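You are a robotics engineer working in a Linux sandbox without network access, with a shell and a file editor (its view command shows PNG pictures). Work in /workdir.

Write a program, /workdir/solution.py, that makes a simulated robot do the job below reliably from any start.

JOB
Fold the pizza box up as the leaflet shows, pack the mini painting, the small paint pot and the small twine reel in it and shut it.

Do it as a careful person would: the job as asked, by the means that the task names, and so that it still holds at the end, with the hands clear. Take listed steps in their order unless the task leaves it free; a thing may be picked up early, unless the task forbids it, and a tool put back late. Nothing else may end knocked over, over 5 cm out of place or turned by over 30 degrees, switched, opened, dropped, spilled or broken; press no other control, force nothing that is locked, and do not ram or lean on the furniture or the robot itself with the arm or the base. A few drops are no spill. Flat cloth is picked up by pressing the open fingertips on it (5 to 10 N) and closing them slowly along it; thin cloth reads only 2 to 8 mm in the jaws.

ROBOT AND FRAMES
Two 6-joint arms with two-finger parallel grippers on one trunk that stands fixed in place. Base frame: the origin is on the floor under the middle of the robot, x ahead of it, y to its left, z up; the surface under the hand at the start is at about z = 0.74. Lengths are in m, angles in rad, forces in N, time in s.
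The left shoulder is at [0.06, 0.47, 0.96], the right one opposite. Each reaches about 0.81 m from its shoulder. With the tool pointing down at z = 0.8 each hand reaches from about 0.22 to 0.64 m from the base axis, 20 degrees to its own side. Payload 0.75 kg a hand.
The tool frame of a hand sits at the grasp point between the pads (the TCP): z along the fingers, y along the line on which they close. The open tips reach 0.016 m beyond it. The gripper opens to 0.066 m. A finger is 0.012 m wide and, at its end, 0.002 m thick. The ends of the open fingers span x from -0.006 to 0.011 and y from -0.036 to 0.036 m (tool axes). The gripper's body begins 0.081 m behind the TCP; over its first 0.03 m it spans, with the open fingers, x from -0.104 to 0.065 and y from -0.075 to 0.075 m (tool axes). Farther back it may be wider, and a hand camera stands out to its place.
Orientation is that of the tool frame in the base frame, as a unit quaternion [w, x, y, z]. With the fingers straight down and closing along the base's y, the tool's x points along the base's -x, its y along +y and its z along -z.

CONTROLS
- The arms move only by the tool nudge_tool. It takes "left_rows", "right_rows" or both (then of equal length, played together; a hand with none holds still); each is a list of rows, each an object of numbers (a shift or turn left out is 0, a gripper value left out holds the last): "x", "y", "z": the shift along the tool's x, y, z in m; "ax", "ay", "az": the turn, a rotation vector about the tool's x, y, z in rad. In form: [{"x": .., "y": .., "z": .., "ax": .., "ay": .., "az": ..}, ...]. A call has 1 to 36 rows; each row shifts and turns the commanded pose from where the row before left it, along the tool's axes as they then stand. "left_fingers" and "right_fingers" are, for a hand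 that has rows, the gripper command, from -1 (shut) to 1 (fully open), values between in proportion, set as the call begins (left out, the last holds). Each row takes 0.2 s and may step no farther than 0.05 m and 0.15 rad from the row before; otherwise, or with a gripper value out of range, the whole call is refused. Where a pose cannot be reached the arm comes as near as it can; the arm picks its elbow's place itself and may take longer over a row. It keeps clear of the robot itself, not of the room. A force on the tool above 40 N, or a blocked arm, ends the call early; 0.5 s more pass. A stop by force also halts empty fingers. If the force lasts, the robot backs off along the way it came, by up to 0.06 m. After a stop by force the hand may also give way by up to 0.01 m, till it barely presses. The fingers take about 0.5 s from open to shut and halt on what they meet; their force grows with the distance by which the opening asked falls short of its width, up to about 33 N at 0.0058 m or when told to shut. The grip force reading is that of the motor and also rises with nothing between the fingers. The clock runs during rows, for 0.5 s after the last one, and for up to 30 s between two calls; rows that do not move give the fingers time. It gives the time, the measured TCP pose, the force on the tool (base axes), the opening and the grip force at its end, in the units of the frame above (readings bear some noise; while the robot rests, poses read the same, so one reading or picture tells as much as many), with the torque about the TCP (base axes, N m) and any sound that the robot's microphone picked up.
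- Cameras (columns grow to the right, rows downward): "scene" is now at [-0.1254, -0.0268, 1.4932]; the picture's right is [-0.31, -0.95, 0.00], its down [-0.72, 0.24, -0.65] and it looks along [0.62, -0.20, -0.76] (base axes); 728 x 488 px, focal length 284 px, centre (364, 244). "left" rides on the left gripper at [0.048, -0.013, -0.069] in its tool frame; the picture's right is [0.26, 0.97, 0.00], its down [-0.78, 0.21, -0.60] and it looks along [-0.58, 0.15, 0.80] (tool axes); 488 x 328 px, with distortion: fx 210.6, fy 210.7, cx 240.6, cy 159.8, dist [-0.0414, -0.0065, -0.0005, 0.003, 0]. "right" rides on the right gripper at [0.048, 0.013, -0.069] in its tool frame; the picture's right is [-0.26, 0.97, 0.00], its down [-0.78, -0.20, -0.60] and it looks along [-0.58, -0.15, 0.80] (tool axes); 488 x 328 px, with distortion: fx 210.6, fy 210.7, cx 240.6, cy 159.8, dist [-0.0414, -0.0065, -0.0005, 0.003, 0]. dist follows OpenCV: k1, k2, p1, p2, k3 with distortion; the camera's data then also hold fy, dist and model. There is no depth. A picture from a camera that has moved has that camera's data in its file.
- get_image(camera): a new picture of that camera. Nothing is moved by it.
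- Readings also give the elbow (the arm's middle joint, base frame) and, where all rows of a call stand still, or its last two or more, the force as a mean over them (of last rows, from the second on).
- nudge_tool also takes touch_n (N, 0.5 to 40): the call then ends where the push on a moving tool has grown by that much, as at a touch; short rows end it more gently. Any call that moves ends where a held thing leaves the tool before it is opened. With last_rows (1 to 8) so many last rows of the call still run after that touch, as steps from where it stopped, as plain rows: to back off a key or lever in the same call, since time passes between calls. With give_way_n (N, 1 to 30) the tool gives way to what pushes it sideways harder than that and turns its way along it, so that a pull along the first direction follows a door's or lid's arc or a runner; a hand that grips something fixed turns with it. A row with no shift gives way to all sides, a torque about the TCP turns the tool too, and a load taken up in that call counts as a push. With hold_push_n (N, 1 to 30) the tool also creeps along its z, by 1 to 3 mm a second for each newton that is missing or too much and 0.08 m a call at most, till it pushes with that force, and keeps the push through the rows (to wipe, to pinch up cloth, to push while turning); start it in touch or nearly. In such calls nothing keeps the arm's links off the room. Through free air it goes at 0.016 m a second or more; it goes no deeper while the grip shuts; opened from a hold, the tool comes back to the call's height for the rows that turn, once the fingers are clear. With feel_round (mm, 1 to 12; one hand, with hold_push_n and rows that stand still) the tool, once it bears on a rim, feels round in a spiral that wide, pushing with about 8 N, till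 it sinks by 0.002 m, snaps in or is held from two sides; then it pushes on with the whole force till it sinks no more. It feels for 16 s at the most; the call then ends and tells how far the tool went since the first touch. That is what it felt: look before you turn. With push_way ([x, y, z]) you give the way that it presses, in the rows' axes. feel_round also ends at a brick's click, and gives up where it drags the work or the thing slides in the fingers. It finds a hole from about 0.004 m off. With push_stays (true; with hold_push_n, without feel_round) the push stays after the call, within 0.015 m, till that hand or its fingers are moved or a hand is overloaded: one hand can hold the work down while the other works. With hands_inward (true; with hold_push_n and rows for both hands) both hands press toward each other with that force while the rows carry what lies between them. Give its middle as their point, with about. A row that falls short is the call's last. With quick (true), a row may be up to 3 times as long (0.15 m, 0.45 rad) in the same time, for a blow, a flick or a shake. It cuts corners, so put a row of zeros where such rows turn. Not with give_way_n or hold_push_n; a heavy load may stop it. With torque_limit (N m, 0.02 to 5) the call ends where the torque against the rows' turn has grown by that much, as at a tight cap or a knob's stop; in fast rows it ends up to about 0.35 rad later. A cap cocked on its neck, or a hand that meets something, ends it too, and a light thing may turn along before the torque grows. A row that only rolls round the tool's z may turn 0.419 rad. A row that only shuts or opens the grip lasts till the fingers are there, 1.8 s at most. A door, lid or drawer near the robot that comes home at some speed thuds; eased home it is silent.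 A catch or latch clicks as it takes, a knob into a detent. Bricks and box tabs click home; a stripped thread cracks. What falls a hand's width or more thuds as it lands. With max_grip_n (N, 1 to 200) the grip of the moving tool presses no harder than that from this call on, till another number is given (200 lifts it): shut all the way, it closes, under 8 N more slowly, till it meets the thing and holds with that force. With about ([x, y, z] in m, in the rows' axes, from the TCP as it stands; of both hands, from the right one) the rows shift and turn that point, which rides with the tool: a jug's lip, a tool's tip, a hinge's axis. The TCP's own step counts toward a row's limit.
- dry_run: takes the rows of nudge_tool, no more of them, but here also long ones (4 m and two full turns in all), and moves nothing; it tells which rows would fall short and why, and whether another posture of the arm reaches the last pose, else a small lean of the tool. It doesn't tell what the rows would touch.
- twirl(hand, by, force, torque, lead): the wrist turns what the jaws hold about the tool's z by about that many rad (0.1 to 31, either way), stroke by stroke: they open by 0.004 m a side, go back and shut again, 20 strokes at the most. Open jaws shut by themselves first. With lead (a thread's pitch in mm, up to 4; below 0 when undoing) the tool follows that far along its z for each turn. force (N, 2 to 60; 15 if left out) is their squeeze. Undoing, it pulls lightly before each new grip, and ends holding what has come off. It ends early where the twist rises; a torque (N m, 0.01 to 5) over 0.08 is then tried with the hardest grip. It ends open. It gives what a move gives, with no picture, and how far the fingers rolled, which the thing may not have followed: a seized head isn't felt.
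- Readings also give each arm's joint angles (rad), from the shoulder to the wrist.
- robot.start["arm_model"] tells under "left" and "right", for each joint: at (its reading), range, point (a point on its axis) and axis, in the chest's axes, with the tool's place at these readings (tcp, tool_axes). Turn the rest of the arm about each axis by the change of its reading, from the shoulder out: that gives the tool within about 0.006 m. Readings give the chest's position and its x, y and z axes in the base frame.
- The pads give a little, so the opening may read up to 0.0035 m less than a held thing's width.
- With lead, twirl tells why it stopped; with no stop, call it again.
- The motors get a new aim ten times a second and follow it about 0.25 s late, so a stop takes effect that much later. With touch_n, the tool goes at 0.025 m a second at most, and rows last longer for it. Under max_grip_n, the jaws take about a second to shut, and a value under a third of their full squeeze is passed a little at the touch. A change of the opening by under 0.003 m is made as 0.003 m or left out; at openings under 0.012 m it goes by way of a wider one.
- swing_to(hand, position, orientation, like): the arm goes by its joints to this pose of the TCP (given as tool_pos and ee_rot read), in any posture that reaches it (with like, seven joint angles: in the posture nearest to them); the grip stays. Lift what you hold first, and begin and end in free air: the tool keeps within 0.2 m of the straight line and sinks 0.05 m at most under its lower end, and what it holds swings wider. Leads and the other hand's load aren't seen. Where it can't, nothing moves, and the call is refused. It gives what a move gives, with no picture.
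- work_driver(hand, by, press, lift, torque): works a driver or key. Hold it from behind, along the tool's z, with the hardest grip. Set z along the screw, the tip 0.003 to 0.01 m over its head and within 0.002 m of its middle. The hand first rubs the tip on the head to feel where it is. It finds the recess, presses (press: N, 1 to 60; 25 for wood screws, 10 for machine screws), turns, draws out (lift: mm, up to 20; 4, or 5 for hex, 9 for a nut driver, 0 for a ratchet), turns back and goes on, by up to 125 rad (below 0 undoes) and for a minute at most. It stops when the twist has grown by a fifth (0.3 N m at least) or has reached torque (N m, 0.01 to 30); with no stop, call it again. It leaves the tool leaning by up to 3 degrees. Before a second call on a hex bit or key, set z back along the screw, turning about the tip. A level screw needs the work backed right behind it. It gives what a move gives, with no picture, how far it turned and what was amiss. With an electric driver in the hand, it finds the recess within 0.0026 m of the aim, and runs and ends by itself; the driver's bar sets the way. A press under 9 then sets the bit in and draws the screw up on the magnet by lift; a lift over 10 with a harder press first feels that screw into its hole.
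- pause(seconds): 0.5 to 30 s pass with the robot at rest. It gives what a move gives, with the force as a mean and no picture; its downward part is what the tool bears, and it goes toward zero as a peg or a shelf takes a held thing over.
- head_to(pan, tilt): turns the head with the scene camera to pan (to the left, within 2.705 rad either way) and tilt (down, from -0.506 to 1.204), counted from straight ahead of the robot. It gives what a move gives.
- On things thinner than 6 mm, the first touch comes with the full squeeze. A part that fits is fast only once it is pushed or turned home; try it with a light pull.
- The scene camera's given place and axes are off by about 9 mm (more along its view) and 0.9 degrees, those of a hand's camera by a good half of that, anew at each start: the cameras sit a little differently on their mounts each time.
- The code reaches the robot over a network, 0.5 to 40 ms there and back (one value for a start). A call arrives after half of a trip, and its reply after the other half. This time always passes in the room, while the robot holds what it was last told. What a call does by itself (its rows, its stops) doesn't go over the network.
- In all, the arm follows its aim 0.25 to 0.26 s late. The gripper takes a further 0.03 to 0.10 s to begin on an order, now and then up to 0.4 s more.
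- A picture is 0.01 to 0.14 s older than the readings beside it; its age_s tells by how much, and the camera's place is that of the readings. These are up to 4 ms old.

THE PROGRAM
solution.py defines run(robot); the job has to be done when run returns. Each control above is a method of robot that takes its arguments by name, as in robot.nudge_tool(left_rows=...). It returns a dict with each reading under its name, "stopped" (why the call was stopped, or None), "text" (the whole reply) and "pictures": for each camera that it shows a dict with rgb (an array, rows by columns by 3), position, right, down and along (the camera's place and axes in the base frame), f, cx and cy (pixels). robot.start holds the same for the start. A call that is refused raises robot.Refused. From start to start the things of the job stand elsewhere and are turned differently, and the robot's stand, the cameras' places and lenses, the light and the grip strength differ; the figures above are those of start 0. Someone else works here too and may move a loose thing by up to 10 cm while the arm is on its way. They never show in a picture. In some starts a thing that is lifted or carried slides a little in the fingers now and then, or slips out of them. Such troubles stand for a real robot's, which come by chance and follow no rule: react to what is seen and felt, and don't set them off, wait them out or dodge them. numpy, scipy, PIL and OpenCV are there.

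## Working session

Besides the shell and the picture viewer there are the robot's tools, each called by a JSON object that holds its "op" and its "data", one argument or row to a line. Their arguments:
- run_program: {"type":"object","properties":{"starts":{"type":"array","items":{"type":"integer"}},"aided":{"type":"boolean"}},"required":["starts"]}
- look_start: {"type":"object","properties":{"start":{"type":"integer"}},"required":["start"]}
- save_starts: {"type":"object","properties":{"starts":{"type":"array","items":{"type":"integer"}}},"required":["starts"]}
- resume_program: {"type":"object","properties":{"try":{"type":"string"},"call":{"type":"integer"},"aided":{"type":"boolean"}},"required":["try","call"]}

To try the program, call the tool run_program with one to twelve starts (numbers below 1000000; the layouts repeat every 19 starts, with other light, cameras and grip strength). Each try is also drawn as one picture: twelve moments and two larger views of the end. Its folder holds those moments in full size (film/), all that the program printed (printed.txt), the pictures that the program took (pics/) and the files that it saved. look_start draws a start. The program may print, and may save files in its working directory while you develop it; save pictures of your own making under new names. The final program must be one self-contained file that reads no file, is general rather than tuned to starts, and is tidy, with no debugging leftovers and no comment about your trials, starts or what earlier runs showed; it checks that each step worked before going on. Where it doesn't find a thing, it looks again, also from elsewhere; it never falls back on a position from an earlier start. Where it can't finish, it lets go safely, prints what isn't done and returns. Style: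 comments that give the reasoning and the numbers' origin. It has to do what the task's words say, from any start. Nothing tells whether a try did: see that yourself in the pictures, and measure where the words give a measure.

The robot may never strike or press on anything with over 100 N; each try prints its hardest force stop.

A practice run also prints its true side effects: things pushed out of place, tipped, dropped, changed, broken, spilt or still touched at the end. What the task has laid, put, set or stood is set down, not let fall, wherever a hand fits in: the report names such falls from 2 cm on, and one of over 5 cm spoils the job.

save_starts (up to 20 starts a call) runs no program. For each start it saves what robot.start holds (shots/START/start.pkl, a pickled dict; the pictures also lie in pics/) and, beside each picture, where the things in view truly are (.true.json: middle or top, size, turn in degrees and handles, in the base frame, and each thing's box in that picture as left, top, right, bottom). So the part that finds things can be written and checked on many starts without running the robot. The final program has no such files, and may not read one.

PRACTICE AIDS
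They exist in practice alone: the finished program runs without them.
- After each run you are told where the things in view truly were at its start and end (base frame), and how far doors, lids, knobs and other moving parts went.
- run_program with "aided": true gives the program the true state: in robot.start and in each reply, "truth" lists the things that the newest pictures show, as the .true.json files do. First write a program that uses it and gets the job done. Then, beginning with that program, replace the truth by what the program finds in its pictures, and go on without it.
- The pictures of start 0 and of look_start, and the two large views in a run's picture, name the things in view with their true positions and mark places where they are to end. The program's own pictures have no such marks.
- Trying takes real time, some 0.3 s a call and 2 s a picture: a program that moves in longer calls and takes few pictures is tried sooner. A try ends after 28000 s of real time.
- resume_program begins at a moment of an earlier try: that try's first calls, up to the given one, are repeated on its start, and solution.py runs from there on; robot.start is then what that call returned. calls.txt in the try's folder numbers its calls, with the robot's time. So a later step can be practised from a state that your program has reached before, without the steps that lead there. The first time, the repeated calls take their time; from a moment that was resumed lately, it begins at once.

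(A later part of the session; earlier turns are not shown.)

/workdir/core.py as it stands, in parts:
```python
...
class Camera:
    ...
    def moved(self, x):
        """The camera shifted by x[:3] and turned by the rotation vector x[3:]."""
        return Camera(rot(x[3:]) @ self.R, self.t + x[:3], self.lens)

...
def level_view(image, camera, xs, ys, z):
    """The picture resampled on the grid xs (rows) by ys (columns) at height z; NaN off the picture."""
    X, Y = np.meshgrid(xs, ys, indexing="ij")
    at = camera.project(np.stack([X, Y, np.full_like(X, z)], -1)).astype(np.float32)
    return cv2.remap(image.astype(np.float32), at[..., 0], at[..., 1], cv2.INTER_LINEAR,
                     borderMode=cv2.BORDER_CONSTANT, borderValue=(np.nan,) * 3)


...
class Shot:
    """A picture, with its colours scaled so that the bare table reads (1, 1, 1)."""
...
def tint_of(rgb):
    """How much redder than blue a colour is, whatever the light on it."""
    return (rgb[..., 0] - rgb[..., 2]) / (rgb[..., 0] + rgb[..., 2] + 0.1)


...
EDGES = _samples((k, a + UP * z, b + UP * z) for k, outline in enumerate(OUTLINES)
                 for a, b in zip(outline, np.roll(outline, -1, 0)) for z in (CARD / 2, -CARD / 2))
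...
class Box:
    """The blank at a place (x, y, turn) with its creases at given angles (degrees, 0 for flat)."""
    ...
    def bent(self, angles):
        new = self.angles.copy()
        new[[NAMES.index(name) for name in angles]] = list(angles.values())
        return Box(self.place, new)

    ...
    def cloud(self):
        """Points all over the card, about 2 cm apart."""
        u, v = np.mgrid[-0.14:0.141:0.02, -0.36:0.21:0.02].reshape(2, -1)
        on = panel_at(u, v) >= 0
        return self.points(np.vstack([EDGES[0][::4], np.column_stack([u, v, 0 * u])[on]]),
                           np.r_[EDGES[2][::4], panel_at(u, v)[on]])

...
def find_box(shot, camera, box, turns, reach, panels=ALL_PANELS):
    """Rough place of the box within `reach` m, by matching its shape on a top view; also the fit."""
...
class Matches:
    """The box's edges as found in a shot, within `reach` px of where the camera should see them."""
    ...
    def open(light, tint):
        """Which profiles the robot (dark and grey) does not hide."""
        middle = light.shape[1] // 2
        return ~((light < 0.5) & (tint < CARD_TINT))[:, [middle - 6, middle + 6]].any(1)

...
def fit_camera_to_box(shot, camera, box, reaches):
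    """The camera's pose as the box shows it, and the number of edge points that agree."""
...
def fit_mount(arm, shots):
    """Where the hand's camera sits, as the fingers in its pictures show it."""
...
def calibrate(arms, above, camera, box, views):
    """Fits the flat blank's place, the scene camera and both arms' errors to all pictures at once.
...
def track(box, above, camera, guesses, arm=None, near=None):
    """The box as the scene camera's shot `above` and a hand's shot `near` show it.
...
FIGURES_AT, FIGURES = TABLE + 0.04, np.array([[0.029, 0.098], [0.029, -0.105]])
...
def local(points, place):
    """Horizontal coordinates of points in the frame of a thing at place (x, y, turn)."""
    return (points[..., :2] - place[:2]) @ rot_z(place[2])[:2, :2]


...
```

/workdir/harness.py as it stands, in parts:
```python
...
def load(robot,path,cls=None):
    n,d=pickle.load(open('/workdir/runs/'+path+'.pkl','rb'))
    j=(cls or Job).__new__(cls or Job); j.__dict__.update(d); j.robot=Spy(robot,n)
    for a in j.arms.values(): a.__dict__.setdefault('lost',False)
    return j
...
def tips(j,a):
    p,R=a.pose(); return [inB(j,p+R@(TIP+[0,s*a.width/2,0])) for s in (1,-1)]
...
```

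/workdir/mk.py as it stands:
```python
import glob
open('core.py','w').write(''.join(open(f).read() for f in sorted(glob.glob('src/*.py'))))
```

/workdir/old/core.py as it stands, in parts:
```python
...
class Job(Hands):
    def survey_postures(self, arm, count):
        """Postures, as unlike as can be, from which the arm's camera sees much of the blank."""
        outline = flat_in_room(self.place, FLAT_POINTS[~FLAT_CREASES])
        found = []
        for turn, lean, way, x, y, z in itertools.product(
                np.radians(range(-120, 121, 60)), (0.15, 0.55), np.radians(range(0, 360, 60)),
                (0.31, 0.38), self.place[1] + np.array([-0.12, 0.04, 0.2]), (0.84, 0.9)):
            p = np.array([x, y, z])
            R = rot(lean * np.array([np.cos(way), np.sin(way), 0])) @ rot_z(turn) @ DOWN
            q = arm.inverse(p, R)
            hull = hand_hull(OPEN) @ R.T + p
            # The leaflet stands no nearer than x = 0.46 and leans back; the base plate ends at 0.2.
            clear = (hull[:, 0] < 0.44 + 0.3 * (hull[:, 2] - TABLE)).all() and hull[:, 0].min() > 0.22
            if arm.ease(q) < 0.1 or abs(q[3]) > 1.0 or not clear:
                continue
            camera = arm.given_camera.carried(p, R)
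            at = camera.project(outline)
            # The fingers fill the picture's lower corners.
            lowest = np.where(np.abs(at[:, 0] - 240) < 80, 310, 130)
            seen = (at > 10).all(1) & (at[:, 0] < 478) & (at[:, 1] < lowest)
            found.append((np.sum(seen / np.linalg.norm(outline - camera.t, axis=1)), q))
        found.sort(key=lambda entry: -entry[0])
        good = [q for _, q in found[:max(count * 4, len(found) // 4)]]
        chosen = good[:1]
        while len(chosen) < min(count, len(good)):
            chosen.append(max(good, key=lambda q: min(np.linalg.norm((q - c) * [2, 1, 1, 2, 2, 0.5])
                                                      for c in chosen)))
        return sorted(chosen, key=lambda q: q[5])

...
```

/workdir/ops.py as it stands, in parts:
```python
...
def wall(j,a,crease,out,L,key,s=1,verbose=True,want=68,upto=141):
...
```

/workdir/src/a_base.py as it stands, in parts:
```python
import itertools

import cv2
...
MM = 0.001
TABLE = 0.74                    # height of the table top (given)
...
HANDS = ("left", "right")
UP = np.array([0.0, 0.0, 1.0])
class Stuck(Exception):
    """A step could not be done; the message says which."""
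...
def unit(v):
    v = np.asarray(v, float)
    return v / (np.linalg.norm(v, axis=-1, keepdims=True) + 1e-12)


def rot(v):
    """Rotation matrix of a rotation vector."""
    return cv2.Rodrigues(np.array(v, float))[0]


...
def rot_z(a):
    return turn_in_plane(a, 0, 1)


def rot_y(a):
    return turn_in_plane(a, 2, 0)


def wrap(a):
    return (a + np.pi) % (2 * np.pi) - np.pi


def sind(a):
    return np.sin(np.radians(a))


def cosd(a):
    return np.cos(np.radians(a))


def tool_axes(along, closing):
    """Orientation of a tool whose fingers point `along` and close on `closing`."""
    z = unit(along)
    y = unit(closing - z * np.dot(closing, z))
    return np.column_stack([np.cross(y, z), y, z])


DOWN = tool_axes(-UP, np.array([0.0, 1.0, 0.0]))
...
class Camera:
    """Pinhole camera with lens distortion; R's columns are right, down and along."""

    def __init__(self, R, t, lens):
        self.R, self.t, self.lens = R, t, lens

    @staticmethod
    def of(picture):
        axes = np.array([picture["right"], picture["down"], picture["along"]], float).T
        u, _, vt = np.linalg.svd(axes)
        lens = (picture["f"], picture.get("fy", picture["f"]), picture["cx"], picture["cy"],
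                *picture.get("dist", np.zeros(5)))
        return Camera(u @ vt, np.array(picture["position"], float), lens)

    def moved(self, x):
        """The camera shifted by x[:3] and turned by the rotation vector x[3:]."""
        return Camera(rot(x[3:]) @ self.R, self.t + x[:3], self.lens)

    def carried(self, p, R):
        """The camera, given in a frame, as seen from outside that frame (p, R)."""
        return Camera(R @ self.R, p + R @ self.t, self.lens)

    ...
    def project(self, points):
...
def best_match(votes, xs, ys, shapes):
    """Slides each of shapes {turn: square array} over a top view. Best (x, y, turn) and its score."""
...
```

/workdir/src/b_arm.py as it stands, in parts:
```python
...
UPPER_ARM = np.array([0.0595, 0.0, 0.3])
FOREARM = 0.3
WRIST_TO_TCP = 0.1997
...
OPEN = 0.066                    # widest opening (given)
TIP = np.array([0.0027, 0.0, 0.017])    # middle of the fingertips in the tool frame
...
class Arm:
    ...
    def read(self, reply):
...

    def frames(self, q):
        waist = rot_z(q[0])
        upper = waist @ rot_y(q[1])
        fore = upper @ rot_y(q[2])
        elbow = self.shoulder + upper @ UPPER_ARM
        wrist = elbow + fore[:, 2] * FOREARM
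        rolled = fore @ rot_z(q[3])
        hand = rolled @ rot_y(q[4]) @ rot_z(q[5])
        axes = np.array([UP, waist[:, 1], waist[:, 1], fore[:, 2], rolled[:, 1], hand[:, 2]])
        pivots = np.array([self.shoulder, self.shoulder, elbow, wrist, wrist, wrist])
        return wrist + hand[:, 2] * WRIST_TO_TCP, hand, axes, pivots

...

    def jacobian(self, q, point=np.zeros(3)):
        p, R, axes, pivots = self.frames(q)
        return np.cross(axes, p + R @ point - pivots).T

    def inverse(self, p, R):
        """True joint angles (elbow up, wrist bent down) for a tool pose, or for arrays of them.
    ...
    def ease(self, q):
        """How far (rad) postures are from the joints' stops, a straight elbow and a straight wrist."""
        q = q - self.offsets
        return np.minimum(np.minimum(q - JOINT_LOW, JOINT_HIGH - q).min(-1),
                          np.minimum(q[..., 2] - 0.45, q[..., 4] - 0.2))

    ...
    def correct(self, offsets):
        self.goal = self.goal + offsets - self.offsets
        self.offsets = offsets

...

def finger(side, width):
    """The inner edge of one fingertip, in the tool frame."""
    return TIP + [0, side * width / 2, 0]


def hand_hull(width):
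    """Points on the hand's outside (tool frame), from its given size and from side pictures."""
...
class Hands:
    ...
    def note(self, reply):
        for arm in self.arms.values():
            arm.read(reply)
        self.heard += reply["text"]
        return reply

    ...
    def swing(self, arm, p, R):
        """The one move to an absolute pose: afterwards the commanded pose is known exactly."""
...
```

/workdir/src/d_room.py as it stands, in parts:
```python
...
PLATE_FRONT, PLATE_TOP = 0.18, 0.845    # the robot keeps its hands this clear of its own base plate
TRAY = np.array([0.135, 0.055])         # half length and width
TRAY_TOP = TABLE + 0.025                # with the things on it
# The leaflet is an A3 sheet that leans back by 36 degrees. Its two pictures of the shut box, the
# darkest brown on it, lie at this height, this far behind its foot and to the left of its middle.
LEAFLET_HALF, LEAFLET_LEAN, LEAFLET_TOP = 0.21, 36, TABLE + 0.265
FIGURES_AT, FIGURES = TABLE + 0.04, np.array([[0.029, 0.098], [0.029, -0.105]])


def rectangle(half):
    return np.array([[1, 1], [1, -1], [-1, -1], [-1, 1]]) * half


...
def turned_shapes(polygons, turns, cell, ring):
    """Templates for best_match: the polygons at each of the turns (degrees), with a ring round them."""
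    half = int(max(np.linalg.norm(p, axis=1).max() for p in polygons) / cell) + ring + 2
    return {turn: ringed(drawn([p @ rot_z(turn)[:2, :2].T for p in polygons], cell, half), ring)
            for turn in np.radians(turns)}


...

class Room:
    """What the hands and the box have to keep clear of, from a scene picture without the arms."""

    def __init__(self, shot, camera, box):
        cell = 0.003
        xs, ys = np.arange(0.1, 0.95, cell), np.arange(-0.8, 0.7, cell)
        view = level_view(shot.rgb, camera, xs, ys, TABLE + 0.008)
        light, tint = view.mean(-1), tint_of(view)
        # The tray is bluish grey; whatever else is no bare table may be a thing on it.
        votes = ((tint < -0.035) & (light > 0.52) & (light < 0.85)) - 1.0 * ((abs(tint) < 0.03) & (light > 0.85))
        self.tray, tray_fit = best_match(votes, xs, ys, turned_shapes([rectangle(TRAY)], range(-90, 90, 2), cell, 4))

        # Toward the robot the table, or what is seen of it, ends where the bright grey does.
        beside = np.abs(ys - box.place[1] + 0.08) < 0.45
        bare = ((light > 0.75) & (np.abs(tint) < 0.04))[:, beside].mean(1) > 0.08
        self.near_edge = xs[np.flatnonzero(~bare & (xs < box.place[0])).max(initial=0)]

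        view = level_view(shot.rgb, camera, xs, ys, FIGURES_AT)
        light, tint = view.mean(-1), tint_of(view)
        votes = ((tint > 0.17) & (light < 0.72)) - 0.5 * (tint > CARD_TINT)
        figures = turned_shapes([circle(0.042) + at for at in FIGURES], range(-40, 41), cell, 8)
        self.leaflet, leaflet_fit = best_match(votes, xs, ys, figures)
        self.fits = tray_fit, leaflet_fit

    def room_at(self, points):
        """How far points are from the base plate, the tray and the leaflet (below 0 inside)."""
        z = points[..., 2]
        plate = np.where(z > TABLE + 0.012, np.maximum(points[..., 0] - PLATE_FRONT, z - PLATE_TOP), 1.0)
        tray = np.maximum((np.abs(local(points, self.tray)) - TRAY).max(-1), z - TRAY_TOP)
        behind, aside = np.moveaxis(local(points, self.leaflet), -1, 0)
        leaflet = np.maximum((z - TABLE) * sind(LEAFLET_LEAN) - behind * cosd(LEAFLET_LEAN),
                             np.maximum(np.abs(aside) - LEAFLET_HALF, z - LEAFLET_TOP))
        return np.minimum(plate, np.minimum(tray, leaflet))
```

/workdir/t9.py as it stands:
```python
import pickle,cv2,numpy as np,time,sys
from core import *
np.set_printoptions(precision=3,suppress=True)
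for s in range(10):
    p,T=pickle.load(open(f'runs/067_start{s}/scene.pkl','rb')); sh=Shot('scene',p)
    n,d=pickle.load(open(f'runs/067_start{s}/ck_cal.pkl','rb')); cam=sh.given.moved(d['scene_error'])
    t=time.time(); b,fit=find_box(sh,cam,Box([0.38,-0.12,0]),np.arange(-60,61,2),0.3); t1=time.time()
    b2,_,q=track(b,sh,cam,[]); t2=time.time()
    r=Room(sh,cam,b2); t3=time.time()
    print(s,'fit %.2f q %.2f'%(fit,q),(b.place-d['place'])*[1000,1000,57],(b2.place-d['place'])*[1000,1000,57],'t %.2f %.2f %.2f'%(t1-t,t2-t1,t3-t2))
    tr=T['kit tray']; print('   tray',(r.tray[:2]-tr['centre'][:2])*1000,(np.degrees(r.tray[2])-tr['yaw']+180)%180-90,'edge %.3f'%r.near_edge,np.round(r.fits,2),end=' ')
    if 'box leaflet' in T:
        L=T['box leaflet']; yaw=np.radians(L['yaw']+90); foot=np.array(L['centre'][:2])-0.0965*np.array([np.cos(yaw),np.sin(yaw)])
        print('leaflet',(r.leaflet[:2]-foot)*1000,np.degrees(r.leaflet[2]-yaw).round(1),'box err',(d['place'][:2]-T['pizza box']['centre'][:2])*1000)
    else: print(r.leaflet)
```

```bash
cd /workdir; cat > t10.py <<'E'
import pickle,cv2,numpy as np,time,sys
from core import *
np.set_printoptions(precision=1,suppress=True)
ims=[]
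for s in range(10):
    p,T=pickle.load(open(f'runs/067_start{s}/scene.pkl','rb')); sh=Shot('scene',p)
    n,d=pickle.load(open(f'runs/067_start{s}/ck_cal.pkl','rb')); cam=sh.given.moved(d['scene_error'])
    if 'box leaflet' not in T: continue
    # gauge from truth
    e=np.array(T['pizza box front wall']['pivot'])-T['pizza box lid']['pivot'] if 'pizza box lid' in T else None
    yaw=np.arctan2(-e[0],e[1]) if e is not None else np.radians(T['pizza box']['yaw']-180)
    cam,_=fit_camera_to_box(sh,cam,Box([*T['pizza box']['centre'][:2],yaw]),(6,3,2))
    L=T['box leaflet']; yaw=np.radians(L['yaw']+90); foot=np.r_[np.array(L['centre'][:2])-0.0965*np.array([np.cos(yaw),np.sin(yaw)]),yaw]
    cell=0.003; xs, ys = np.arange(0.1, 0.95, cell), np.arange(-0.8, 0.7, cell)
    view=level_view(sh.rgb,cam,xs,ys,FIGURES_AT); tint=tint_of(view)
    n,lab,st,cen=cv2.connectedComponentsWithStats((tint>0.12).astype(np.uint8))
    C=np.column_stack([xs[0]+cen[:,1]*cell,ys[0]+cen[:,0]*cell]); l=local(C,foot)
    print(s,[(l[k]*1000,st[k,4]) for k in range(n) if st[k,4]>300 and abs(l[k,0]-0.03)<0.04 and abs(l[k,1])<0.2])
E
python3 t10.py
```

```text
0 [(array([  29.6, -101. ]), np.int32(676)), (array([ 34.1, 102. ]), np.int32(689))]
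1 [(array([  28.4, -100.3]), np.int32(690)), (array([ 35.1, 103. ]), np.int32(744))]
2 [(array([-4.2, 83.6]), np.int32(125319)), (array([35.4, 99.4]), np.int32(735)), (array([  29.4, -102.7]), np.int32(689))]
4 [(array([36.2, 98.8]), np.int32(706)), (array([  30.2, -103. ]), np.int32(665))]
5 [(array([  29.2, -102.8]), np.int32(657)), (array([ 35.6, 100. ]), np.int32(697))]
7 [(array([ -9.9, 145.4]), np.int32(124480)), (array([33.9, 98.1]), np.int32(681)), (array([  29.7, -103.8]), np.int32(661))]
8 [(array([-4.5, -3.3]), np.int32(125325)), (array([ 34.8, 102.2]), np.int32(777)), (array([  29.6, -100.9]), np.int32(721))]
9 [(array([ 8.6, 89.1]), np.int32(126398)), (array([  30., -101.]), np.int32(717)), (array([ 35.6, 102.6]), np.int32(751))]
```

```bash
cd /workdir; python3 - <<'E'
s=open('src/d_room.py').read()
s=s.replace('''# The leaflet is an A3 sheet that leans back by 36 degrees. Its two pictures of the shut box, the
# darkest brown on it, lie at this height, this far behind its foot and to the left of its middle.
LEAFLET_HALF, LEAFLET_LEAN, LEAFLET_TOP = 0.21, 36, TABLE + 0.265
FIGURES_AT, FIGURES = TABLE + 0.04, np.array([[0.029, 0.098], [0.029, -0.105]])
''','''# The leaflet is an A3 sheet that leans back by about 30 degrees. On a top view at FIGURES_AT its two
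# large pictures of the shut box measure 63 square cm each; they lie this far behind its foot and
# to the left of its middle.
LEAFLET_HALF, LEAFLET_LEAN, LEAFLET_TOP = 0.21, 30, TABLE + 0.265
FIGURES_AT, FIGURE_AREA, FIGURES = TABLE + 0.04, 0.0063, np.array([[0.0351, 0.101], [0.0295, -0.102]])
''')
a=s.index('class Room:'); b=s.index('    def room_at')
s=s[:a]+'''class Room:
    """What the hands and the box have to keep clear of, from a scene picture without the arms."""

    CELL = 0.003
    XS, YS = np.arange(0.1, 0.95, CELL), np.arange(-0.9, 0.7, CELL)

    def __init__(self, shot, camera, box):
        view = level_view(shot.rgb, camera, self.XS, self.YS, TABLE + 0.008)
        light, tint = view.mean(-1), tint_of(view)
        # The tray is bluish grey; whatever else is not bare table may be a thing on it.
        bare = (np.abs(tint) < 0.04) & (light > 0.78)
        votes = ((tint < -0.035) & (light > 0.52) & (light < 0.85)) - 1.0 * bare
        tray, fit = best_match(votes, self.XS, self.YS,
                               turned_shapes([rectangle(TRAY)], range(-90, 90, 2), self.CELL, 4))
        self.tray = tray if fit > 0.45 else None
        self.leaflet = self.find_leaflet(level_view(shot.rgb, camera, self.XS, self.YS, FIGURES_AT))

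        # The table, or what is seen of it, ends at the first row or column with no bare spot.
        ends = (bare[:, np.abs(self.YS - box.place[1]) < 0.5].mean(1) < 0.08) & (self.XS < box.place[0])
        self.near_edge = self.XS[np.flatnonzero(ends).max(initial=0)]
        ends = ((light > 0.75)[np.abs(self.XS - 0.4) < 0.12].mean(0) < 0.3) & (self.YS < box.place[1] - 0.3)
        self.right_edge = self.YS[np.flatnonzero(ends).max(initial=0)]

    def find_leaflet(self, view):
        """The middle of the leaflet's foot and its turn."""
        _, _, sizes, middles = cv2.connectedComponentsWithStats((tint_of(view) > 0.12).astype(np.uint8))
        spots = middles[:, ::-1] * self.CELL + [self.XS[0], self.YS[0]]
        spots = spots[np.abs(sizes[:, 4] * self.CELL ** 2 / FIGURE_AREA - 1) < 0.3]
        apart = FIGURES[0] - FIGURES[1]
        for left, right in itertools.permutations(spots, 2):
            turn = wrap(np.arctan2(*(left - right)[::-1]) - np.arctan2(*apart[::-1]))
            if abs(np.linalg.norm(left - right) - np.linalg.norm(apart)) < 0.012 and abs(turn) < 0.8:
                return np.r_[left - rot_z(turn)[:2, :2] @ FIGURES[0], turn]
        return None

    def on_table(self, points):
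        return np.minimum(points[..., 0] - self.near_edge, points[..., 1] - self.right_edge)

'''+s[b:]
open('src/d_room.py','w').write(s)

s=open('src/b_arm.py').read()
a=s.index('    def frames(self, q):'); b=s.index('    def jacobian(')
s=s[:a]+'''    def links(self, q):
        """The turns of upper arm, forearm and hand, and the elbow and wrist; q may be an array of postures."""
        upper = rot_z(q[..., 0]) @ rot_y(q[..., 1])
        fore = upper @ rot_y(q[..., 2]) @ rot_z(q[..., 3])
        elbow = self.shoulder + upper @ UPPER_ARM
        return upper, fore, fore @ rot_y(q[..., 4]) @ rot_z(q[..., 5]), elbow, elbow + fore[..., 2] * FOREARM

    def forward(self, q):
        _, _, hand, _, wrist = self.links(q)
        return wrist + hand[..., 2] * WRIST_TO_TCP, hand

    def frames(self, q):
        """The tool's pose, and the joints' axes with a point on each."""
        upper, fore, hand, elbow, wrist = self.links(q)
        axes = np.array([UP, upper[:, 1], upper[:, 1], fore[:, 2], fore[:, 1], hand[:, 2]])
        pivots = np.array([self.shoulder, self.shoulder, elbow, wrist, wrist, wrist])
        return wrist + hand[:, 2] * WRIST_TO_TCP, hand, axes, pivots

    def hull(self, q, width):
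        """Points on the hand's outside in one or more postures."""
        p, R = self.forward(q)
        return p[..., None, :] + hand_hull(width) @ np.swapaxes(R, -1, -2)

'''+s[b:]
open('src/b_arm.py','w').write(s)
E
cat > src/e_job.py <<'E'


# ---------------------------------------------------------------- working on the box

PARK = {"left": np.array([0.28, 0.50, 1.03]), "right": np.array([0.28, -0.55, 1.03])}  # out of the scene's view
HOVER = 80              # mm from the table to the fingertips, between two moves; the walls are 51 high
EASE_AS_LENGTH = 0.06   # m of room that count as much as 1 rad of a joint's ease
ROOMY, AMPLE = 0.008, 0.022     # room with which the box is left where it is, and beyond which more is no gain
U, V = np.eye(3)[:2]


class Pose:
    """A hand's pose in the box's frame: the tool's `point` lies `at` (mm) and pushes with `force` (N)."""

    def __init__(self, at, R, point=TIP, force=(0, 0, 0), width=OPEN):
        self.at, self.R, self.point = np.array(at, float), R, point
        self.force, self.width = np.array(force, float), width

    def but(self, at=None, force=(0, 0, 0)):
        return Pose(self.at if at is None else at, self.R, self.point, force, self.width)

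    def at_height(self, z):
        return self.but(np.r_[self.at[:2], z])

    def hover(self):
        return self.at_height(max(self.at[2], HOVER))

    def tool(self, place):
        """The tool's (p, R) with the box at a place, or at each of many."""
        turn = rot_z(place[..., 2])
        origin = np.stack([place[..., 0], place[..., 1], np.full(place.shape[:-1], TABLE)], -1)
        return origin + turn @ (self.at * MM - self.R @ self.point), turn @ self.R


def leaning(toward_u, toward_v, closing):
    """A tool that points down while its body leans by so many degrees toward u and v."""
    return tool_axes(-np.r_[np.tan(np.radians([toward_u, toward_v])), 1], np.array(closing, float))


class Bench(Hands):
    """Knows where the box is, moves it where there is room, and brings the hands to it."""

    def __init__(self, robot):
        super().__init__(robot)
        self.left, self.right = self.arms["left"], self.arms["right"]
        self.box = self.room = self.scene_error = None
        self.looked = None      # the arm that looked last, and its posture then

    # ---- finding out

    def from_above(self):
        shot = self.shot("scene")
        return shot, shot.given.moved(self.scene_error)

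    def find_things(self):
        """Finds the flat blank and what stands round it; turns the head until all of it is seen."""
        for aside in (None, 0.0, -0.35, 0.35):
            if aside is not None:
                self.note(self.robot.head_to(pan=aside, tilt=0.9))
            above = self.shot("scene")
            self.box, fit = find_box(above, above.given, Box([0.4, -0.1, 0]), np.arange(-60, 61, 2), 0.35)
            self.room = Room(above, above.given, self.box)
            if fit > 0.45 and self.room.tray is not None and self.room.leaflet is not None:
                return above
        raise Stuck("the blank, the tray and the leaflet were not all found")

    def survey_postures(self, arm, count):
        """Postures, as unlike as can be, from which the arm's camera sees much of the blank."""
        outline = self.box.points(EDGES[0][::4], EDGES[2][::4])
        found = []
        for turn, lean, way, x, y, z in itertools.product(
                np.radians(range(-120, 121, 60)), (0.15, 0.55), np.radians(range(0, 360, 60)),
                (0.31, 0.38), self.box.place[1] + np.array([-0.12, 0.04, 0.2]), (0.84, 0.9)):
            p = np.array([x, y, z])
            R = rot(lean * np.array([np.cos(way), np.sin(way), 0])) @ rot_z(turn) @ DOWN
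            q = arm.inverse(p, R)
            # As long as the arm's errors are unknown, it needs 4 cm of room.
            if arm.ease(q) < 0.1 or abs(q[3]) > 1.0 or self.room.room_at(arm.hull(q, OPEN)).min() < 0.04:
                continue
            camera = arm.given_camera.carried(p, R)
            at = camera.project(outline)
            lowest = np.where(np.abs(at[:, 0] - 240) < 80, 310, 130)    # the fingers fill the lower corners
            seen = (at > 10).all(1) & (at[:, 0] < 478) & (at[:, 1] < lowest)
            found.append((np.sum(seen / np.linalg.norm(outline - camera.t, axis=1)), q))
        found.sort(key=lambda entry: -entry[0])
        good = [q for _, q in found[:max(count * 4, len(found) // 4)]]
        chosen = good[:1]
        while len(chosen) < min(count, len(good)):
            chosen.append(max(good, key=lambda q: min(np.linalg.norm((q - c) * [2, 1, 1, 2, 2, 0.5])
                                                      for c in chosen)))
        return sorted(chosen, key=lambda q: q[5])

    def survey(self):
        """Finds the blank, and measures on it the errors of the cameras and of the joint readings."""
        for arm in self.arms.values():
            self.swing(arm, PARK[arm.name], DOWN)
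        for _ in range(3):
            above = self.find_things()
            camera, _ = fit_camera_to_box(above, above.given, self.box, (6, 3, 2))
            views = self.views_of_blank(self.right) + self.views_of_blank(self.left)
            again = self.shot("scene")
            moved = Matches(again, camera, self.box, 2)
            if moved.agreeing(camera, self.box) < 0.6 * moved.expected:
                continue        # someone has moved the blank meanwhile
            if min(sum(shot.name == name for shot, _ in views) for name in HANDS) < 3:
                continue
            self.scene_error, self.box, misfit = calibrate(self.arms, above, camera, self.box, views)
            room = Room(*self.from_above(), self.box)
            if misfit < 0.6 and room.tray is not None and room.leaflet is not None:
                self.room = room
                for arm in self.arms.values():
                    arm.correct(arm.usual_offsets)
                return
        raise Stuck("the cameras could not be measured on the blank")

    def views_of_blank(self, arm):
        shots, views = [], []
        for q in self.survey_postures(arm, 7):
            self.travel(arm, q, OPEN)
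            shots.append(self.shot(arm.name))
        self.park(arm)
        arm.mount = fit_mount(arm, shots)
        for shot in shots:
            fits = [fit_camera_to_box(shot, arm.camera(shot.joints).moved(np.r_[0, 0, 0, 0, 0, turn]), self.box,
                                      (30, 16, 8, 4, 2)) for turn in (0, -0.07, 0.07)]
            camera, agreeing = max(fits, key=lambda fit: fit[1])
            if agreeing > 60:
                views.append((shot, camera))
        return views

    def look(self, arm=None, guesses=()):
        """Measures the box anew, and with an arm's camera that arm's errors in its present posture."""
        for _ in range(3):
            above, camera = self.from_above()
            box, play, share = track(self.box, above, camera, guesses, arm, arm and self.shot(arm.name))
            if share > 0.5:
                self.box = box
                if arm:
                    arm.correct(arm.usual_offsets + play)
                self.looked = (arm, arm.goal) if arm else None
                return
            for each in self.arms.values():     # look again with nothing in the way
                self.park(each)
            arm = None
        raise Stuck("the box is not as it should look")

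    # ---- moving the hands

    def play(self, arm, postures, width=None, **options):
        self.looked = None
        return super().play(arm, postures, width, **options)

    def clearance(self, arm, postures):
        """The least room that the hand has in each of the postures."""
        hull = arm.hull(np.array(postures), OPEN)
        room = np.minimum(self.room.room_at(hull), hull[..., 2] - TABLE)
        other = self.left if arm is self.right else self.right
        card = self.box.cloud()
        for points, radius, below in ((other.hull(other.goal, OPEN), 0.035, False),
                                      (card[card[:, 2] > TABLE + 0.01], 0.02, True)):
            apart = hull[:, :, None] - points
            if below:       # the hand is not to pass under any card either
                gap = np.maximum(np.linalg.norm(apart[..., :2], axis=-1) - radius, apart[..., 2])
            else:
                gap = np.linalg.norm(apart, axis=-1) - radius
            room = np.minimum(room, gap.min(-1, initial=1.0))
        return room.min(-1)

    def travel(self, arm, q, width=None):
        """By the joints to a posture in free air, on a way lifted as far as is needed."""
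        if arm.lost:
            self.swing(arm, *arm.forward(arm.joints))
        needed = min(0.015, *self.clearance(arm, [arm.goal, q])) - 0.002
        ways = []
        for lift in (0.0, 0.03, 0.06, 0.1, 0.15):
            stops = [arm.goal, q]
            for end in stops[:2] if lift else ():
                p, R = arm.forward(end)
                raised = arm.inverse(p + lift * (UP + 0.3 * unit(PARK[arm.name] - p)), R)
                stops.insert(-1, raised if arm.ease(raised) > -0.1 and abs(raised - end).max() < 1.5 else end)
            path = []
            for a, b in zip(stops, stops[1:]):
                n = int(max(1, np.ceil(np.abs((b - a) / [1, 1, 1, 1.6, 1.6, 2]).max() / 0.06)))
                path += [a + (b - a) * i / n for i in range(1, n + 1)]
            ways.append((self.clearance(arm, path).min(), path))
            if ways[-1][0] >= needed:
                break
        self.play(arm, max(ways, key=lambda way: way[0])[1] + [q], width, max_grip_n=arm.most_grip)

    def park(self, arm):
        q = arm.inverse(PARK[arm.name], DOWN)
        if np.abs(q - arm.goal).max() > 0.1:
            self.travel(arm, q)

    def follow(self, arm, poses, width=None, step=0.012, **options):
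        """Straight moves through Poses."""
        return self.move(arm, [pose.tool(self.box.place) for pose in poses], width, step, **options)

    def push(self, arm, poses, width=None, most=32, **options):
        """A row for each of the Poses, with its force."""
        postures, q = [], arm.goal
        for pose in poses:
            p, R = pose.tool(self.box.place)
            postures.append(arm.pressing(p + R @ pose.point, R, pose.point, self.box.R @ pose.force, q, most))
            q = postures[-1][0]
        return self.play(arm, postures, width, **options)

    def where(self, arm, point=TIP):
        """Where a point of the tool truly is, in the box's frame (mm)."""
        p, R = arm.pose()
        return (p + R @ point - self.box.origin) @ self.box.R / MM

    def hold_down(self, arm, pose, force):
        """Pins the card to the table with the shut fingertips."""
        self.follow(arm, [pose.at_height(9)], 0.0, max_grip_n=200)
        self.push(arm, [pose.but(force=-UP * f) for f in np.linspace(3, force, 3)])

    def withdraw(self, arm, width=None, way=UP):
        """Backs the hand out, upward unless told otherwise, whatever it may brush against."""
        for _ in range(3):
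            p, R = arm.forward(arm.goal)
            rise = max(0.01, TABLE + (HOVER + 15) * MM - p[2]) / way[2]
            try:
                if self.move(arm, [(p + way * 0.003, R), (p + way * rise, R)], width, max_grip_n=200):
                    return
            except Stopped:
                pass

    # ---- placing the box

    def room_for(self, work, places):
        """The least room (m) that the work [(arm, Poses)] has with the box at each of the places."""
        least = np.full(len(places), 1.0)
        for arm, poses in work:
            for pose in poses:
                q = arm.inverse(*pose.tool(places))
                hull, commanded = arm.hull(q, pose.width), arm.hull(q - arm.offsets, pose.width)
                room = np.minimum(self.room.room_at(hull), self.room.from_plate(commanded))
                room = np.where(hull[..., 2] < TABLE + 0.004, np.minimum(room, self.room.on_table(hull)), room)
                least = np.minimum(least, np.minimum(room.min(-1), arm.ease(q) * EASE_AS_LENGTH))
        return least

    def room_for_box(self, places, drift=np.zeros(3)):
        points = (self.box.points(EDGES[0][::9], EDGES[2][::9]) - self.box.origin) @ self.box.R + drift
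        points = points @ np.swapaxes(rot_z(places[:, 2]), -1, -2) + np.c_[places[:, :2], [TABLE] * len(places)][:, None]
        return np.minimum(self.room.room_at(points).min(-1), self.room.on_table(places) - 0.08)

    def handles(self):
        """Poses in which the right hand can move the box: clamping a side wall, else pressing on the bottom."""
        clamps = [Pose((s * 91.6, 0, 28), leaning(0, lean, closing), width=0.045)
                  for s, name in ((1, "far side"), (-1, "near side")) if self.box[name] > 65
                  for lean in (-10, -25) for closing in (U, -U)]
        return clamps or [Pose((u, 0, 3), leaning(0, lean, closing), force=-15 * UP, width=0.0)
                          for u in (-40, 0, 50) for lean in (0, -20) for closing in (V, U)]

    def better_place(self, works, drift, least):
        """A handle and the place to which it can bring the box, where a work has more than `least` room."""
        here, handles = self.box.place, self.handles()
        turns = here[2:] if handles[0].force.any() else np.radians(np.arange(-28, 29, 4))  # pressing only slides it
        places = np.array(list(itertools.product(np.arange(0.28, 0.53, 0.008), np.arange(-0.28, 0.03, 0.012), turns)))
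        room = np.minimum(self.room_for_box(places, drift) + ROOMY, AMPLE)
        places, room = places[room > least], room[room > least]
        room = np.minimum(room, np.max([self.room_for(work, places) for work in works], axis=0))
        way = np.linalg.norm((places - here) * [1, 1, 0.2], axis=1)
        for k in np.argsort(0.04 * way - room)[:200]:
            path = np.linspace(here, places[k], 9)
            passing = self.room_for_box(path)
            if room[k] > least and passing.min() > min(passing[0], 0.003) - 0.002:
                grips = [self.room_for([(self.right, [handle, handle.hover()])], path).min() for handle in handles]
                if max(grips) > 0:
                    return handles[np.argmax(np.minimum(grips, 0.015))], places[k]
        return None

    def shift(self, handle, place):
        arm, pressing = self.right, handle.force.any()
        self.park(self.left)
        self.approach(arm, handle)
        places = np.linspace(self.box.place, place, 12)[1:]
        try:
            if pressing:
                # The fingers grip the card better (0.55) than the card grips the table (0.35).
                self.hold_down(arm, handle, -handle.force[2])
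                force = handle.force - 0.35 * handle.force[2] * unit(np.r_[place[:2] - self.box.place[:2], 0])
                postures = [arm.pressing(p + R @ TIP, R, TIP, force, arm.goal) for p, R in map(handle.tool, places)]
                self.play(arm, postures + postures[-1:])
            else:
                name = "far side" if handle.at[0] > 0 else "near side"
                astride = handle.but(handle.at + np.sign(handle.at[0]) * U * 35 * cosd(self.box[name]))
                self.follow(arm, [astride.hover(), astride], handle.width)
                self.follow(arm, [handle, handle], 0.0, max_grip_n=20)
                self.move(arm, list(map(handle.tool, places)), step=0.02)
                self.grip(arm, 0.04, max_grip_n=200)
            self.box = Box(place, self.box.angles)
        except Stopped:
            self.box = Box((self.box.place + place) / 2, self.box.angles)
        self.withdraw(arm, None if pressing else 0.04)
        self.look()

    def approach(self, arm, pose):
        """Brings the hand over a pose and looks from there, unless it has just done that."""
        q = arm.reach(*pose.hover().tool(self.box.place))
        if not (self.looked and self.looked[0] is arm and np.abs(q - self.looked[1]).max() < 0.2):
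            self.travel(arm, q, pose.width)
            self.look(arm)
        self.travel(arm, arm.reach(*pose.hover().tool(self.box.place)), pose.width)

    def prepare(self, works, drift=np.zeros(3)):
        """Makes room for one of the works [(arm, Poses)] and brings its hands over their first poses.

        drift is how the work may push the box along. Returns the number of the work chosen."""
        def rooms():
            here = self.box.place[None]
            return np.minimum([self.room_for(work, here)[0] for work in works],
                              self.room_for_box(here, drift)[0] + ROOMY)

        for _ in range(6):
            room = rooms()
            move = self.better_place(works, drift, room.max() + 0.004) if room.max() < ROOMY else None
            if move:
                self.shift(*move)
                continue
            if room.max() < -0.012:
                raise Stuck("there is no room to work in")
            chosen = int(np.argmax(np.minimum(room, AMPLE)))
            for arm in self.arms.values():
                if all(arm is not used for used, _ in works[chosen]):
                    self.park(arm)
            for arm, poses in works[chosen]:
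                self.approach(arm, poses[0])
            if rooms()[chosen] > min(room[chosen], ROOMY) - 0.004:      # else it has been moved meanwhile
                return chosen
        raise Stuck("the box does not stay where it is put")
E
cat > src/f_fold.py <<'E'


# ---------------------------------------------------------------- folding

# The creases spring back: bent to an angle they come to rest at about 0.55 of it, less 5 degrees.
# So each has to be bent nearly double to stay upright.

class Pinch:
    """Folds a panel up with one hand: one fingertip pins the card inside the crease, the other takes the edge.

    The hand tilts about the inner fingertip. Lengths are in mm, angles in degrees."""

    # Where to take each panel: a point of its crease, the way to its edge, and its width.
    PANELS = {"far side": ((91.6, 0, 3), U, 48), "near side": ((-91.6, 0, 3), -U, 48),
              "far wing": ((87, -250, 3), U, 40), "near wing": ((-87, -250, 3), -U, 40),
              "flap": ((0, -327.4, 3), -V, 40.2)}

    def __init__(self, bench, name, side):
        self.bench, self.arm, self.side = bench, bench.right, side
        self.crease, self.out, self.length = self.PANELS[name]
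        self.anchor = self.inside(18)
        self.tilt, self.eased = 0.0, 0.0

    def inside(self, by):
        return self.crease - self.out * (by + 2)        # the fingertip is 2 mm thick

    def pose(self, tilt, width, force=(0, 0, 0), anchor=None):
        R = tool_axes(self.out * sind(tilt) - UP * cosd(tilt), -self.side * (self.out * cosd(tilt) + UP * sind(tilt)))
        return Pose(self.anchor if anchor is None else anchor, R, finger(self.side, (width + 4) * MM), force, width * MM)

    def extremes(self):
        near, far = self.inside(13), self.inside(self.length + 2)
        return [self.pose(0, 66, anchor=near), self.pose(-4, 66, anchor=near), self.pose(25, 50, anchor=near),
                self.pose(50, 50, anchor=near), self.pose(50, 15, anchor=near), self.pose(36, 20, anchor=far)]

    @property
    def width(self):
        return self.arm.width / MM

    def land(self, inside, tilt, width, force):
        self.anchor, self.tilt, self.eased = self.inside(inside), tilt, 0.0
        pose = self.pose(tilt, width)
        self.bench.follow(self.arm, [pose.at_height(70), pose.at_height(9)], pose.width, max_grip_n=200)
        self.bench.push(self.arm, [pose.but(force=-UP * f) for f in np.linspace(4, force, 3)], most=28)

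    def step(self, tilt, width, opening, grip, down, inward=0.0, rate=5.0, rows=1):
        """Tilts on, `rate` degrees a row, while the inner fingertip stays pressed on its spot.

        width is what the jaws are expected to come to, opening what they are told."""
        # A call ends at a force reading of 40 N, so press less while it is over 31.
        excess = self.arm.force - 31
        self.eased = max(0.0, self.eased + (excess if excess > 0 else excess / 2))
        force = -UP * max(8, down - self.eased) - self.out * inward
        rows = max(rows, int(abs(tilt - self.tilt) / rate) + 1)
        widths = np.linspace(self.width if abs(width - self.width) <= 5 else width, width, rows + 1)[1:]
        poses = [self.pose(t, w, force) for t, w in zip(np.linspace(self.tilt, tilt, rows + 1)[1:], widths)]
        self.tilt = tilt
        self.bench.push(self.arm, poses, None if opening is None else opening * MM, 31, max_grip_n=grip)

    def lift(self, angle):
        """From flat: squeezes the panel's edge and tilts, so that the edge comes along by friction."""
        reach = self.length * cosd(angle)
        inside = min(18, 61.5 - reach)
        width, tilt = inside + reach, -1.0
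        self.land(inside, -3.6 if angle < 3 else tilt, width + 4.5, 25)
        if angle < 3:
            # Both fingertips bear now, one on the card and one on the table: ease the outer one
            # off the table, or it would stick there.
            inner, outer = (self.bench.where(self.arm, finger(s * self.side, self.arm.width)) for s in (1, -1))
            tilt = np.degrees((outer[2] - inner[2]) / self.width) + 0.45
            self.step(tilt, self.width, None, 200, 25, rows=2)
        self.step(tilt, width, width - 8, 9, 25, 2, rows=3)
        self.anchor[:2] = self.bench.where(self.arm, finger(self.side, self.arm.width + 4 * MM))[:2]
        # The edge needs 10 N of squeeze to come along, but as the hand tilts, more than 12 N pushes
        # the card through under the inner finger.
        for k, (tilt, grip, down, inward, rate) in enumerate(LIFT):
            if self.arm.squeeze < 3 and k > 0:
                return
            self.step(tilt, self.width - 1, reach - 16 if k == 0 else None, grip, down, inward, rate)

    def close_on(self, inside, angle, most_tilt, upto):
        """With the panel's edge well up the outer pad, closing the jaws bends it on."""
        self.land(inside, 0, 66, 17)
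        last = None
        angles = np.arange(angle + 8, upto + 0.1)
        for a in angles:
            tilt = np.clip(a - (78 if angle < 60 else 88), 0, most_tilt)
            # The opening at which the pad touches the edge, or its tip the panel's face.
            width = ((self.length * cosd(a) + inside) * cosd(tilt) + (self.length * sind(a) - 1.5) * sind(tilt)
                     + 1.5 * sind(a - tilt))
            if a - tilt > 85:
                width = max(width, (inside * sind(a) + 1.5 * (1 + cosd(a))) / sind(a - tilt))
            if last is None or tilt - last[0] >= 16 or last[1] - width >= 8 or a == angles[-1]:
                last = (tilt, width)
                self.step(tilt, max(width, self.width - 9), max(0, width - 1), 12, 17, 2)

    def fold(self, angle, upto):
        self.close_on(min(self.length + 2, 61 - self.length * cosd(angle)), angle, 50, upto)

    def flatten(self, angle, tilt):
        """With the inner finger beyond the panel's reach, the outer one lays it down; the less tilt, the flatter."""
        self.close_on(self.length + 2, angle, 36, 150)
        for t in np.linspace(36, tilt, int((36 - tilt) / 11) + 2):
            self.step(t, 20, 20, 200, 24, 3)

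    def leave(self):
        """Lets the panel spring back slowly, so that it does not fling the box, and lifts the hand."""
        tilt, width = self.tilt, self.width
        n = int((66 - width) / 8) + 1
        for k in range(n + 1):
            now = width + (66 - width) * k / n
            with contextlib.suppress(Stopped):
                self.step(tilt * (1 - k / n), now, now if k else None, 12, 12)
        self.bench.withdraw(self.arm, OPEN)


LIFT = ((6, 18, 26, 6, 1.8), (19, 15, 26, 6, 1.8), (34, 12, 24, 3, 2.5), (48, 12, 22, 2, 3))


def toward(angle):
    """The direction in the box's (v, z) plane at an angle from v."""
    return np.array([0, cosd(angle), sind(angle)])


def on_roll(front, rolled, out):
    """The point `out` mm from the roll on the inner wall's outside, the roll's two creases sharing `rolled`."""
    return (np.array([0, 96.4, 1.5]) + 48.2 * toward(front) + 6 * toward(front + rolled / 2)
            + out * toward(front + rolled) + 1.5 * toward(front + rolled - 90))


def on_lid(back, lid, out, off=0.0):
    """The point `out` mm from the lid's crease and `off` mm from the card's middle toward its outside."""
    return (np.array([0, -96.5, 1.5]) + 48 * toward(180 - back) + out * toward(180 - back - lid)
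            + off * toward(270 - back - lid))


def pitched(axis):
    """A tool that closes in the box's (v, z) plane, its body lying toward(axis) from its tips."""
    return tool_axes(-toward(axis), toward(axis - 90))


class Folder(Bench):
    """The leaflet's steps. Each is tried, looked at, and tried again where it fell short."""

    def fold_up(self, name, least, upto=141):
        """Steps 2 and 6: a side wall, wing or flap, till it rests at `least` degrees or more."""
        pinches = [Pinch(self, name, side) for side in (1, -1)]
        flattest = 22 if name.endswith("side") else 32
        for _ in range(14):
            if self.box[name] >= least:
                return
            pinch = pinches[self.prepare([[(self.right, p.extremes())] for p in pinches], -0.015 * pinches[0].out)]
            angle = self.box[name]
            with contextlib.suppress(Stopped):
                if angle < 22:
                    pinch.lift(angle)
                elif angle < 62:
                    pinch.fold(angle, upto)
                else:
                    pinch.flatten(angle, flattest)
            pinch.leave()
            self.look(self.right, [{name: a} for a in range(0, 118, 3)])
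            if angle >= 62:
                flattest = max(5, flattest - 10)
            elif angle >= 22:
                upto = min(141, upto + 8)
        raise Stuck("the %s does not stay up" % name)

    def ear_moves(self, s, e):
        """How the right hand folds the ear at the corner (s u, e v): (opening, step, Poses) for each call.

        One finger sweeps the ear round, then the jaws squeeze it against the side wall."""
        lean = 20 * (e > 0)     # the front ears are at the end of the arm's reach

        def pose(inward, beyond, z, out=0, width=0.0, spans=OPEN):
            at = (s * (91.7 - inward), e * (92.9 + beyond + (46 - z) * 0.7 * np.tan(np.radians(lean))), z)
            return Pose(at, leaning(s * out, -e * lean, e * U), finger(s * e, width), width=width or spans)

        return [(OPEN, 0.01, [pose(-50, 10, 14, 0, OPEN), pose(-36, 30, 13, 4, OPEN), pose(-12, 45, 12, 10, OPEN)]),
                (0.04, 0.01, [pose(10, 48, 12, 10, 0.04), pose(26, 38, 14, 10, 0.04), pose(30, 22, 18, 5, 0.04),
                              pose(24, 4, 20, 0, 0.04)]),
                (0.026, 0.017, [pose(16, 4, 20, 0, 0.026)]),
                (0.012, 0.017, [pose(14, 4, 20, 0, 0.012), pose(12, 20, 20, 0, 0.012), pose(0, 21, 20, 0, 0.012)]),
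                (0.056, 0.022, [pose(-32, 21, 20, 0, 0.056)]),
                (None, 0.01, [pose(-4, 0, 20), pose(0, -30, 20)]),
                (None, 0.012, [pose(-2, 22, 20)])]

    def fold_ear(self, side, end):
        """Step 3. The left hand pins the front of the blank, or the box would just turn."""
        name = "%s %s ear" % (side, end)
        moves = self.ear_moves(1 if side == "far" else -1, 1 if end == "front" else -1)
        pins = [Pose((0, 185, 3), leaning(-10, lean, (-0.35, 1, 0)), width=0.0) for lean in (28, 38)]
        extremes = [moves[0][2][0], moves[0][2][2], moves[1][2][1], moves[4][2][0], moves[5][2][1]]
        for _ in range(4):
            pin = pins[self.prepare([[(self.left, [pin]), (self.right, extremes)] for pin in pins])]
            with contextlib.suppress(Stopped):
                self.hold_down(self.left, pin, 21)
                for width, step, poses in moves[:-1]:
                    self.follow(self.right, poses, width, step)
                self.grip(self.right, 0.014 * (end == "front"), max_grip_n=10)
                self.grip(self.right, 0.056, max_grip_n=200)
                self.follow(self.right, moves[-1][2])
            self.withdraw(self.right, 0.056)
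            self.withdraw(self.left)
            self.look(self.right, [{name: a} for a in range(-45, 130, 4)])
            if self.box[name] > 72:
                return
        raise Stuck("the %s does not stay in" % name)

    def look_at_front(self):
        self.look(self.left, [{"front": front, "top": rolled * 0.55, "inner": rolled * 0.45}
                              for front in range(0, 96, 6) for rolled in (0, 10, 20, 32, 46, 62, 80, 100, 125, 175)
                              if rolled <= 2 * front + 10])

    def pin_floor(self):
        return Pose((0, -65, 3), leaning(0, -30, U), width=0.0)

    def raise_front(self):
        """Step 4, while the right hand pins the bottom: the left pries the edge up, then lifts from under it."""
        arm, tip = self.left, finger(1, OPEN)
        steep, flat = leaning(-10, 15, V), leaning(-10, 30, V)
        pry = [Pose((0, v, 0.6), steep, tip, (0, along, down)) for v, along, down in
               ((206, 0, -4), (202, 0, -5), (198.3, -3, -5), (198.3, -7, -5), (198.3, -11, -4), (198.3, -11, 0))]
        pry_up = [Pose(on_roll(a, 0.7 * a, 47.7) + 0.8 * UP, steep, tip, 2.5 * toward(a + 90) - 11 * toward(1.3 * a))
                  for a in (2, 6, 11, 17, 23)]
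        under = [Pose((0, v, z), flat, tip) for v, z in ((212, 2), (203, 1), (192, 1.5))]
        lift = [Pose(on_roll(a, rolled, 40), flat, tip)
                for a, rolled in ((10, 15), (30, 22), (50, 24), (70, 24), (86, 24))]
        for _ in range(8):
            if self.box["front"] > 28:
                return
            self.prepare([[(self.right, [self.pin_floor()]), (arm, [pry[0], under[0], lift[-1]])]])
            gap = on_roll(self.box["front"], self.box["top"] + self.box["inner"], 47)[2]
            with contextlib.suppress(Stopped):
                self.hold_down(self.right, self.pin_floor(), 20)
                if gap < 7:
                    self.follow(arm, [pry[0].but((0, 208, 4))], OPEN)
                    self.push(arm, pry)
                    self.push(arm, pry_up)
                    self.follow(arm, [pry[0].but((0, v, z)) for v, z in ((196, 35), (204, 25), (212, 10))], step=0.015)
                else:
                    self.follow(arm, [under[0].hover(), under[0].at_height(10)], OPEN)
                self.follow(arm, under, step=0.007)
                self.follow(arm, lift, step=0.008)
                self.follow(arm, lift[3:1:-1] + [under[0].but((0, v, z)) for v, z in ((170, 70), (185, 80), (185, 110))])
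            self.withdraw(arm)
            self.withdraw(self.right)
            self.look_at_front()
        raise Stuck("the front wall does not come up")

    def roll_front(self):
        """Step 5: one finger leads the inner wall over and down, and the jaws close it on the front wall."""
        arm = self.left

        def pose(front, rolled, out, lean, width, off=0, force=0):
            return Pose(on_roll(front, rolled, out) + off * toward(front + rolled - 90), leaning(-5, lean, V),
                        finger(-1, width * MM), force * toward(front + rolled + 90) * [0, 0.3, 1], width * MM)

        over = [pose(88, 95, 42, 10, 52, force=4), pose(90, 110, 42, 4, 48, force=6),
                pose(90, 125, 43, 0, 46, force=7), pose(90, 135, 45, 0, 44, force=7)]
        shut = [(width * MM, Pose((0, 99, z), leaning(-5, 0, V), finger(1, max(width, 9) * MM), -UP * force))
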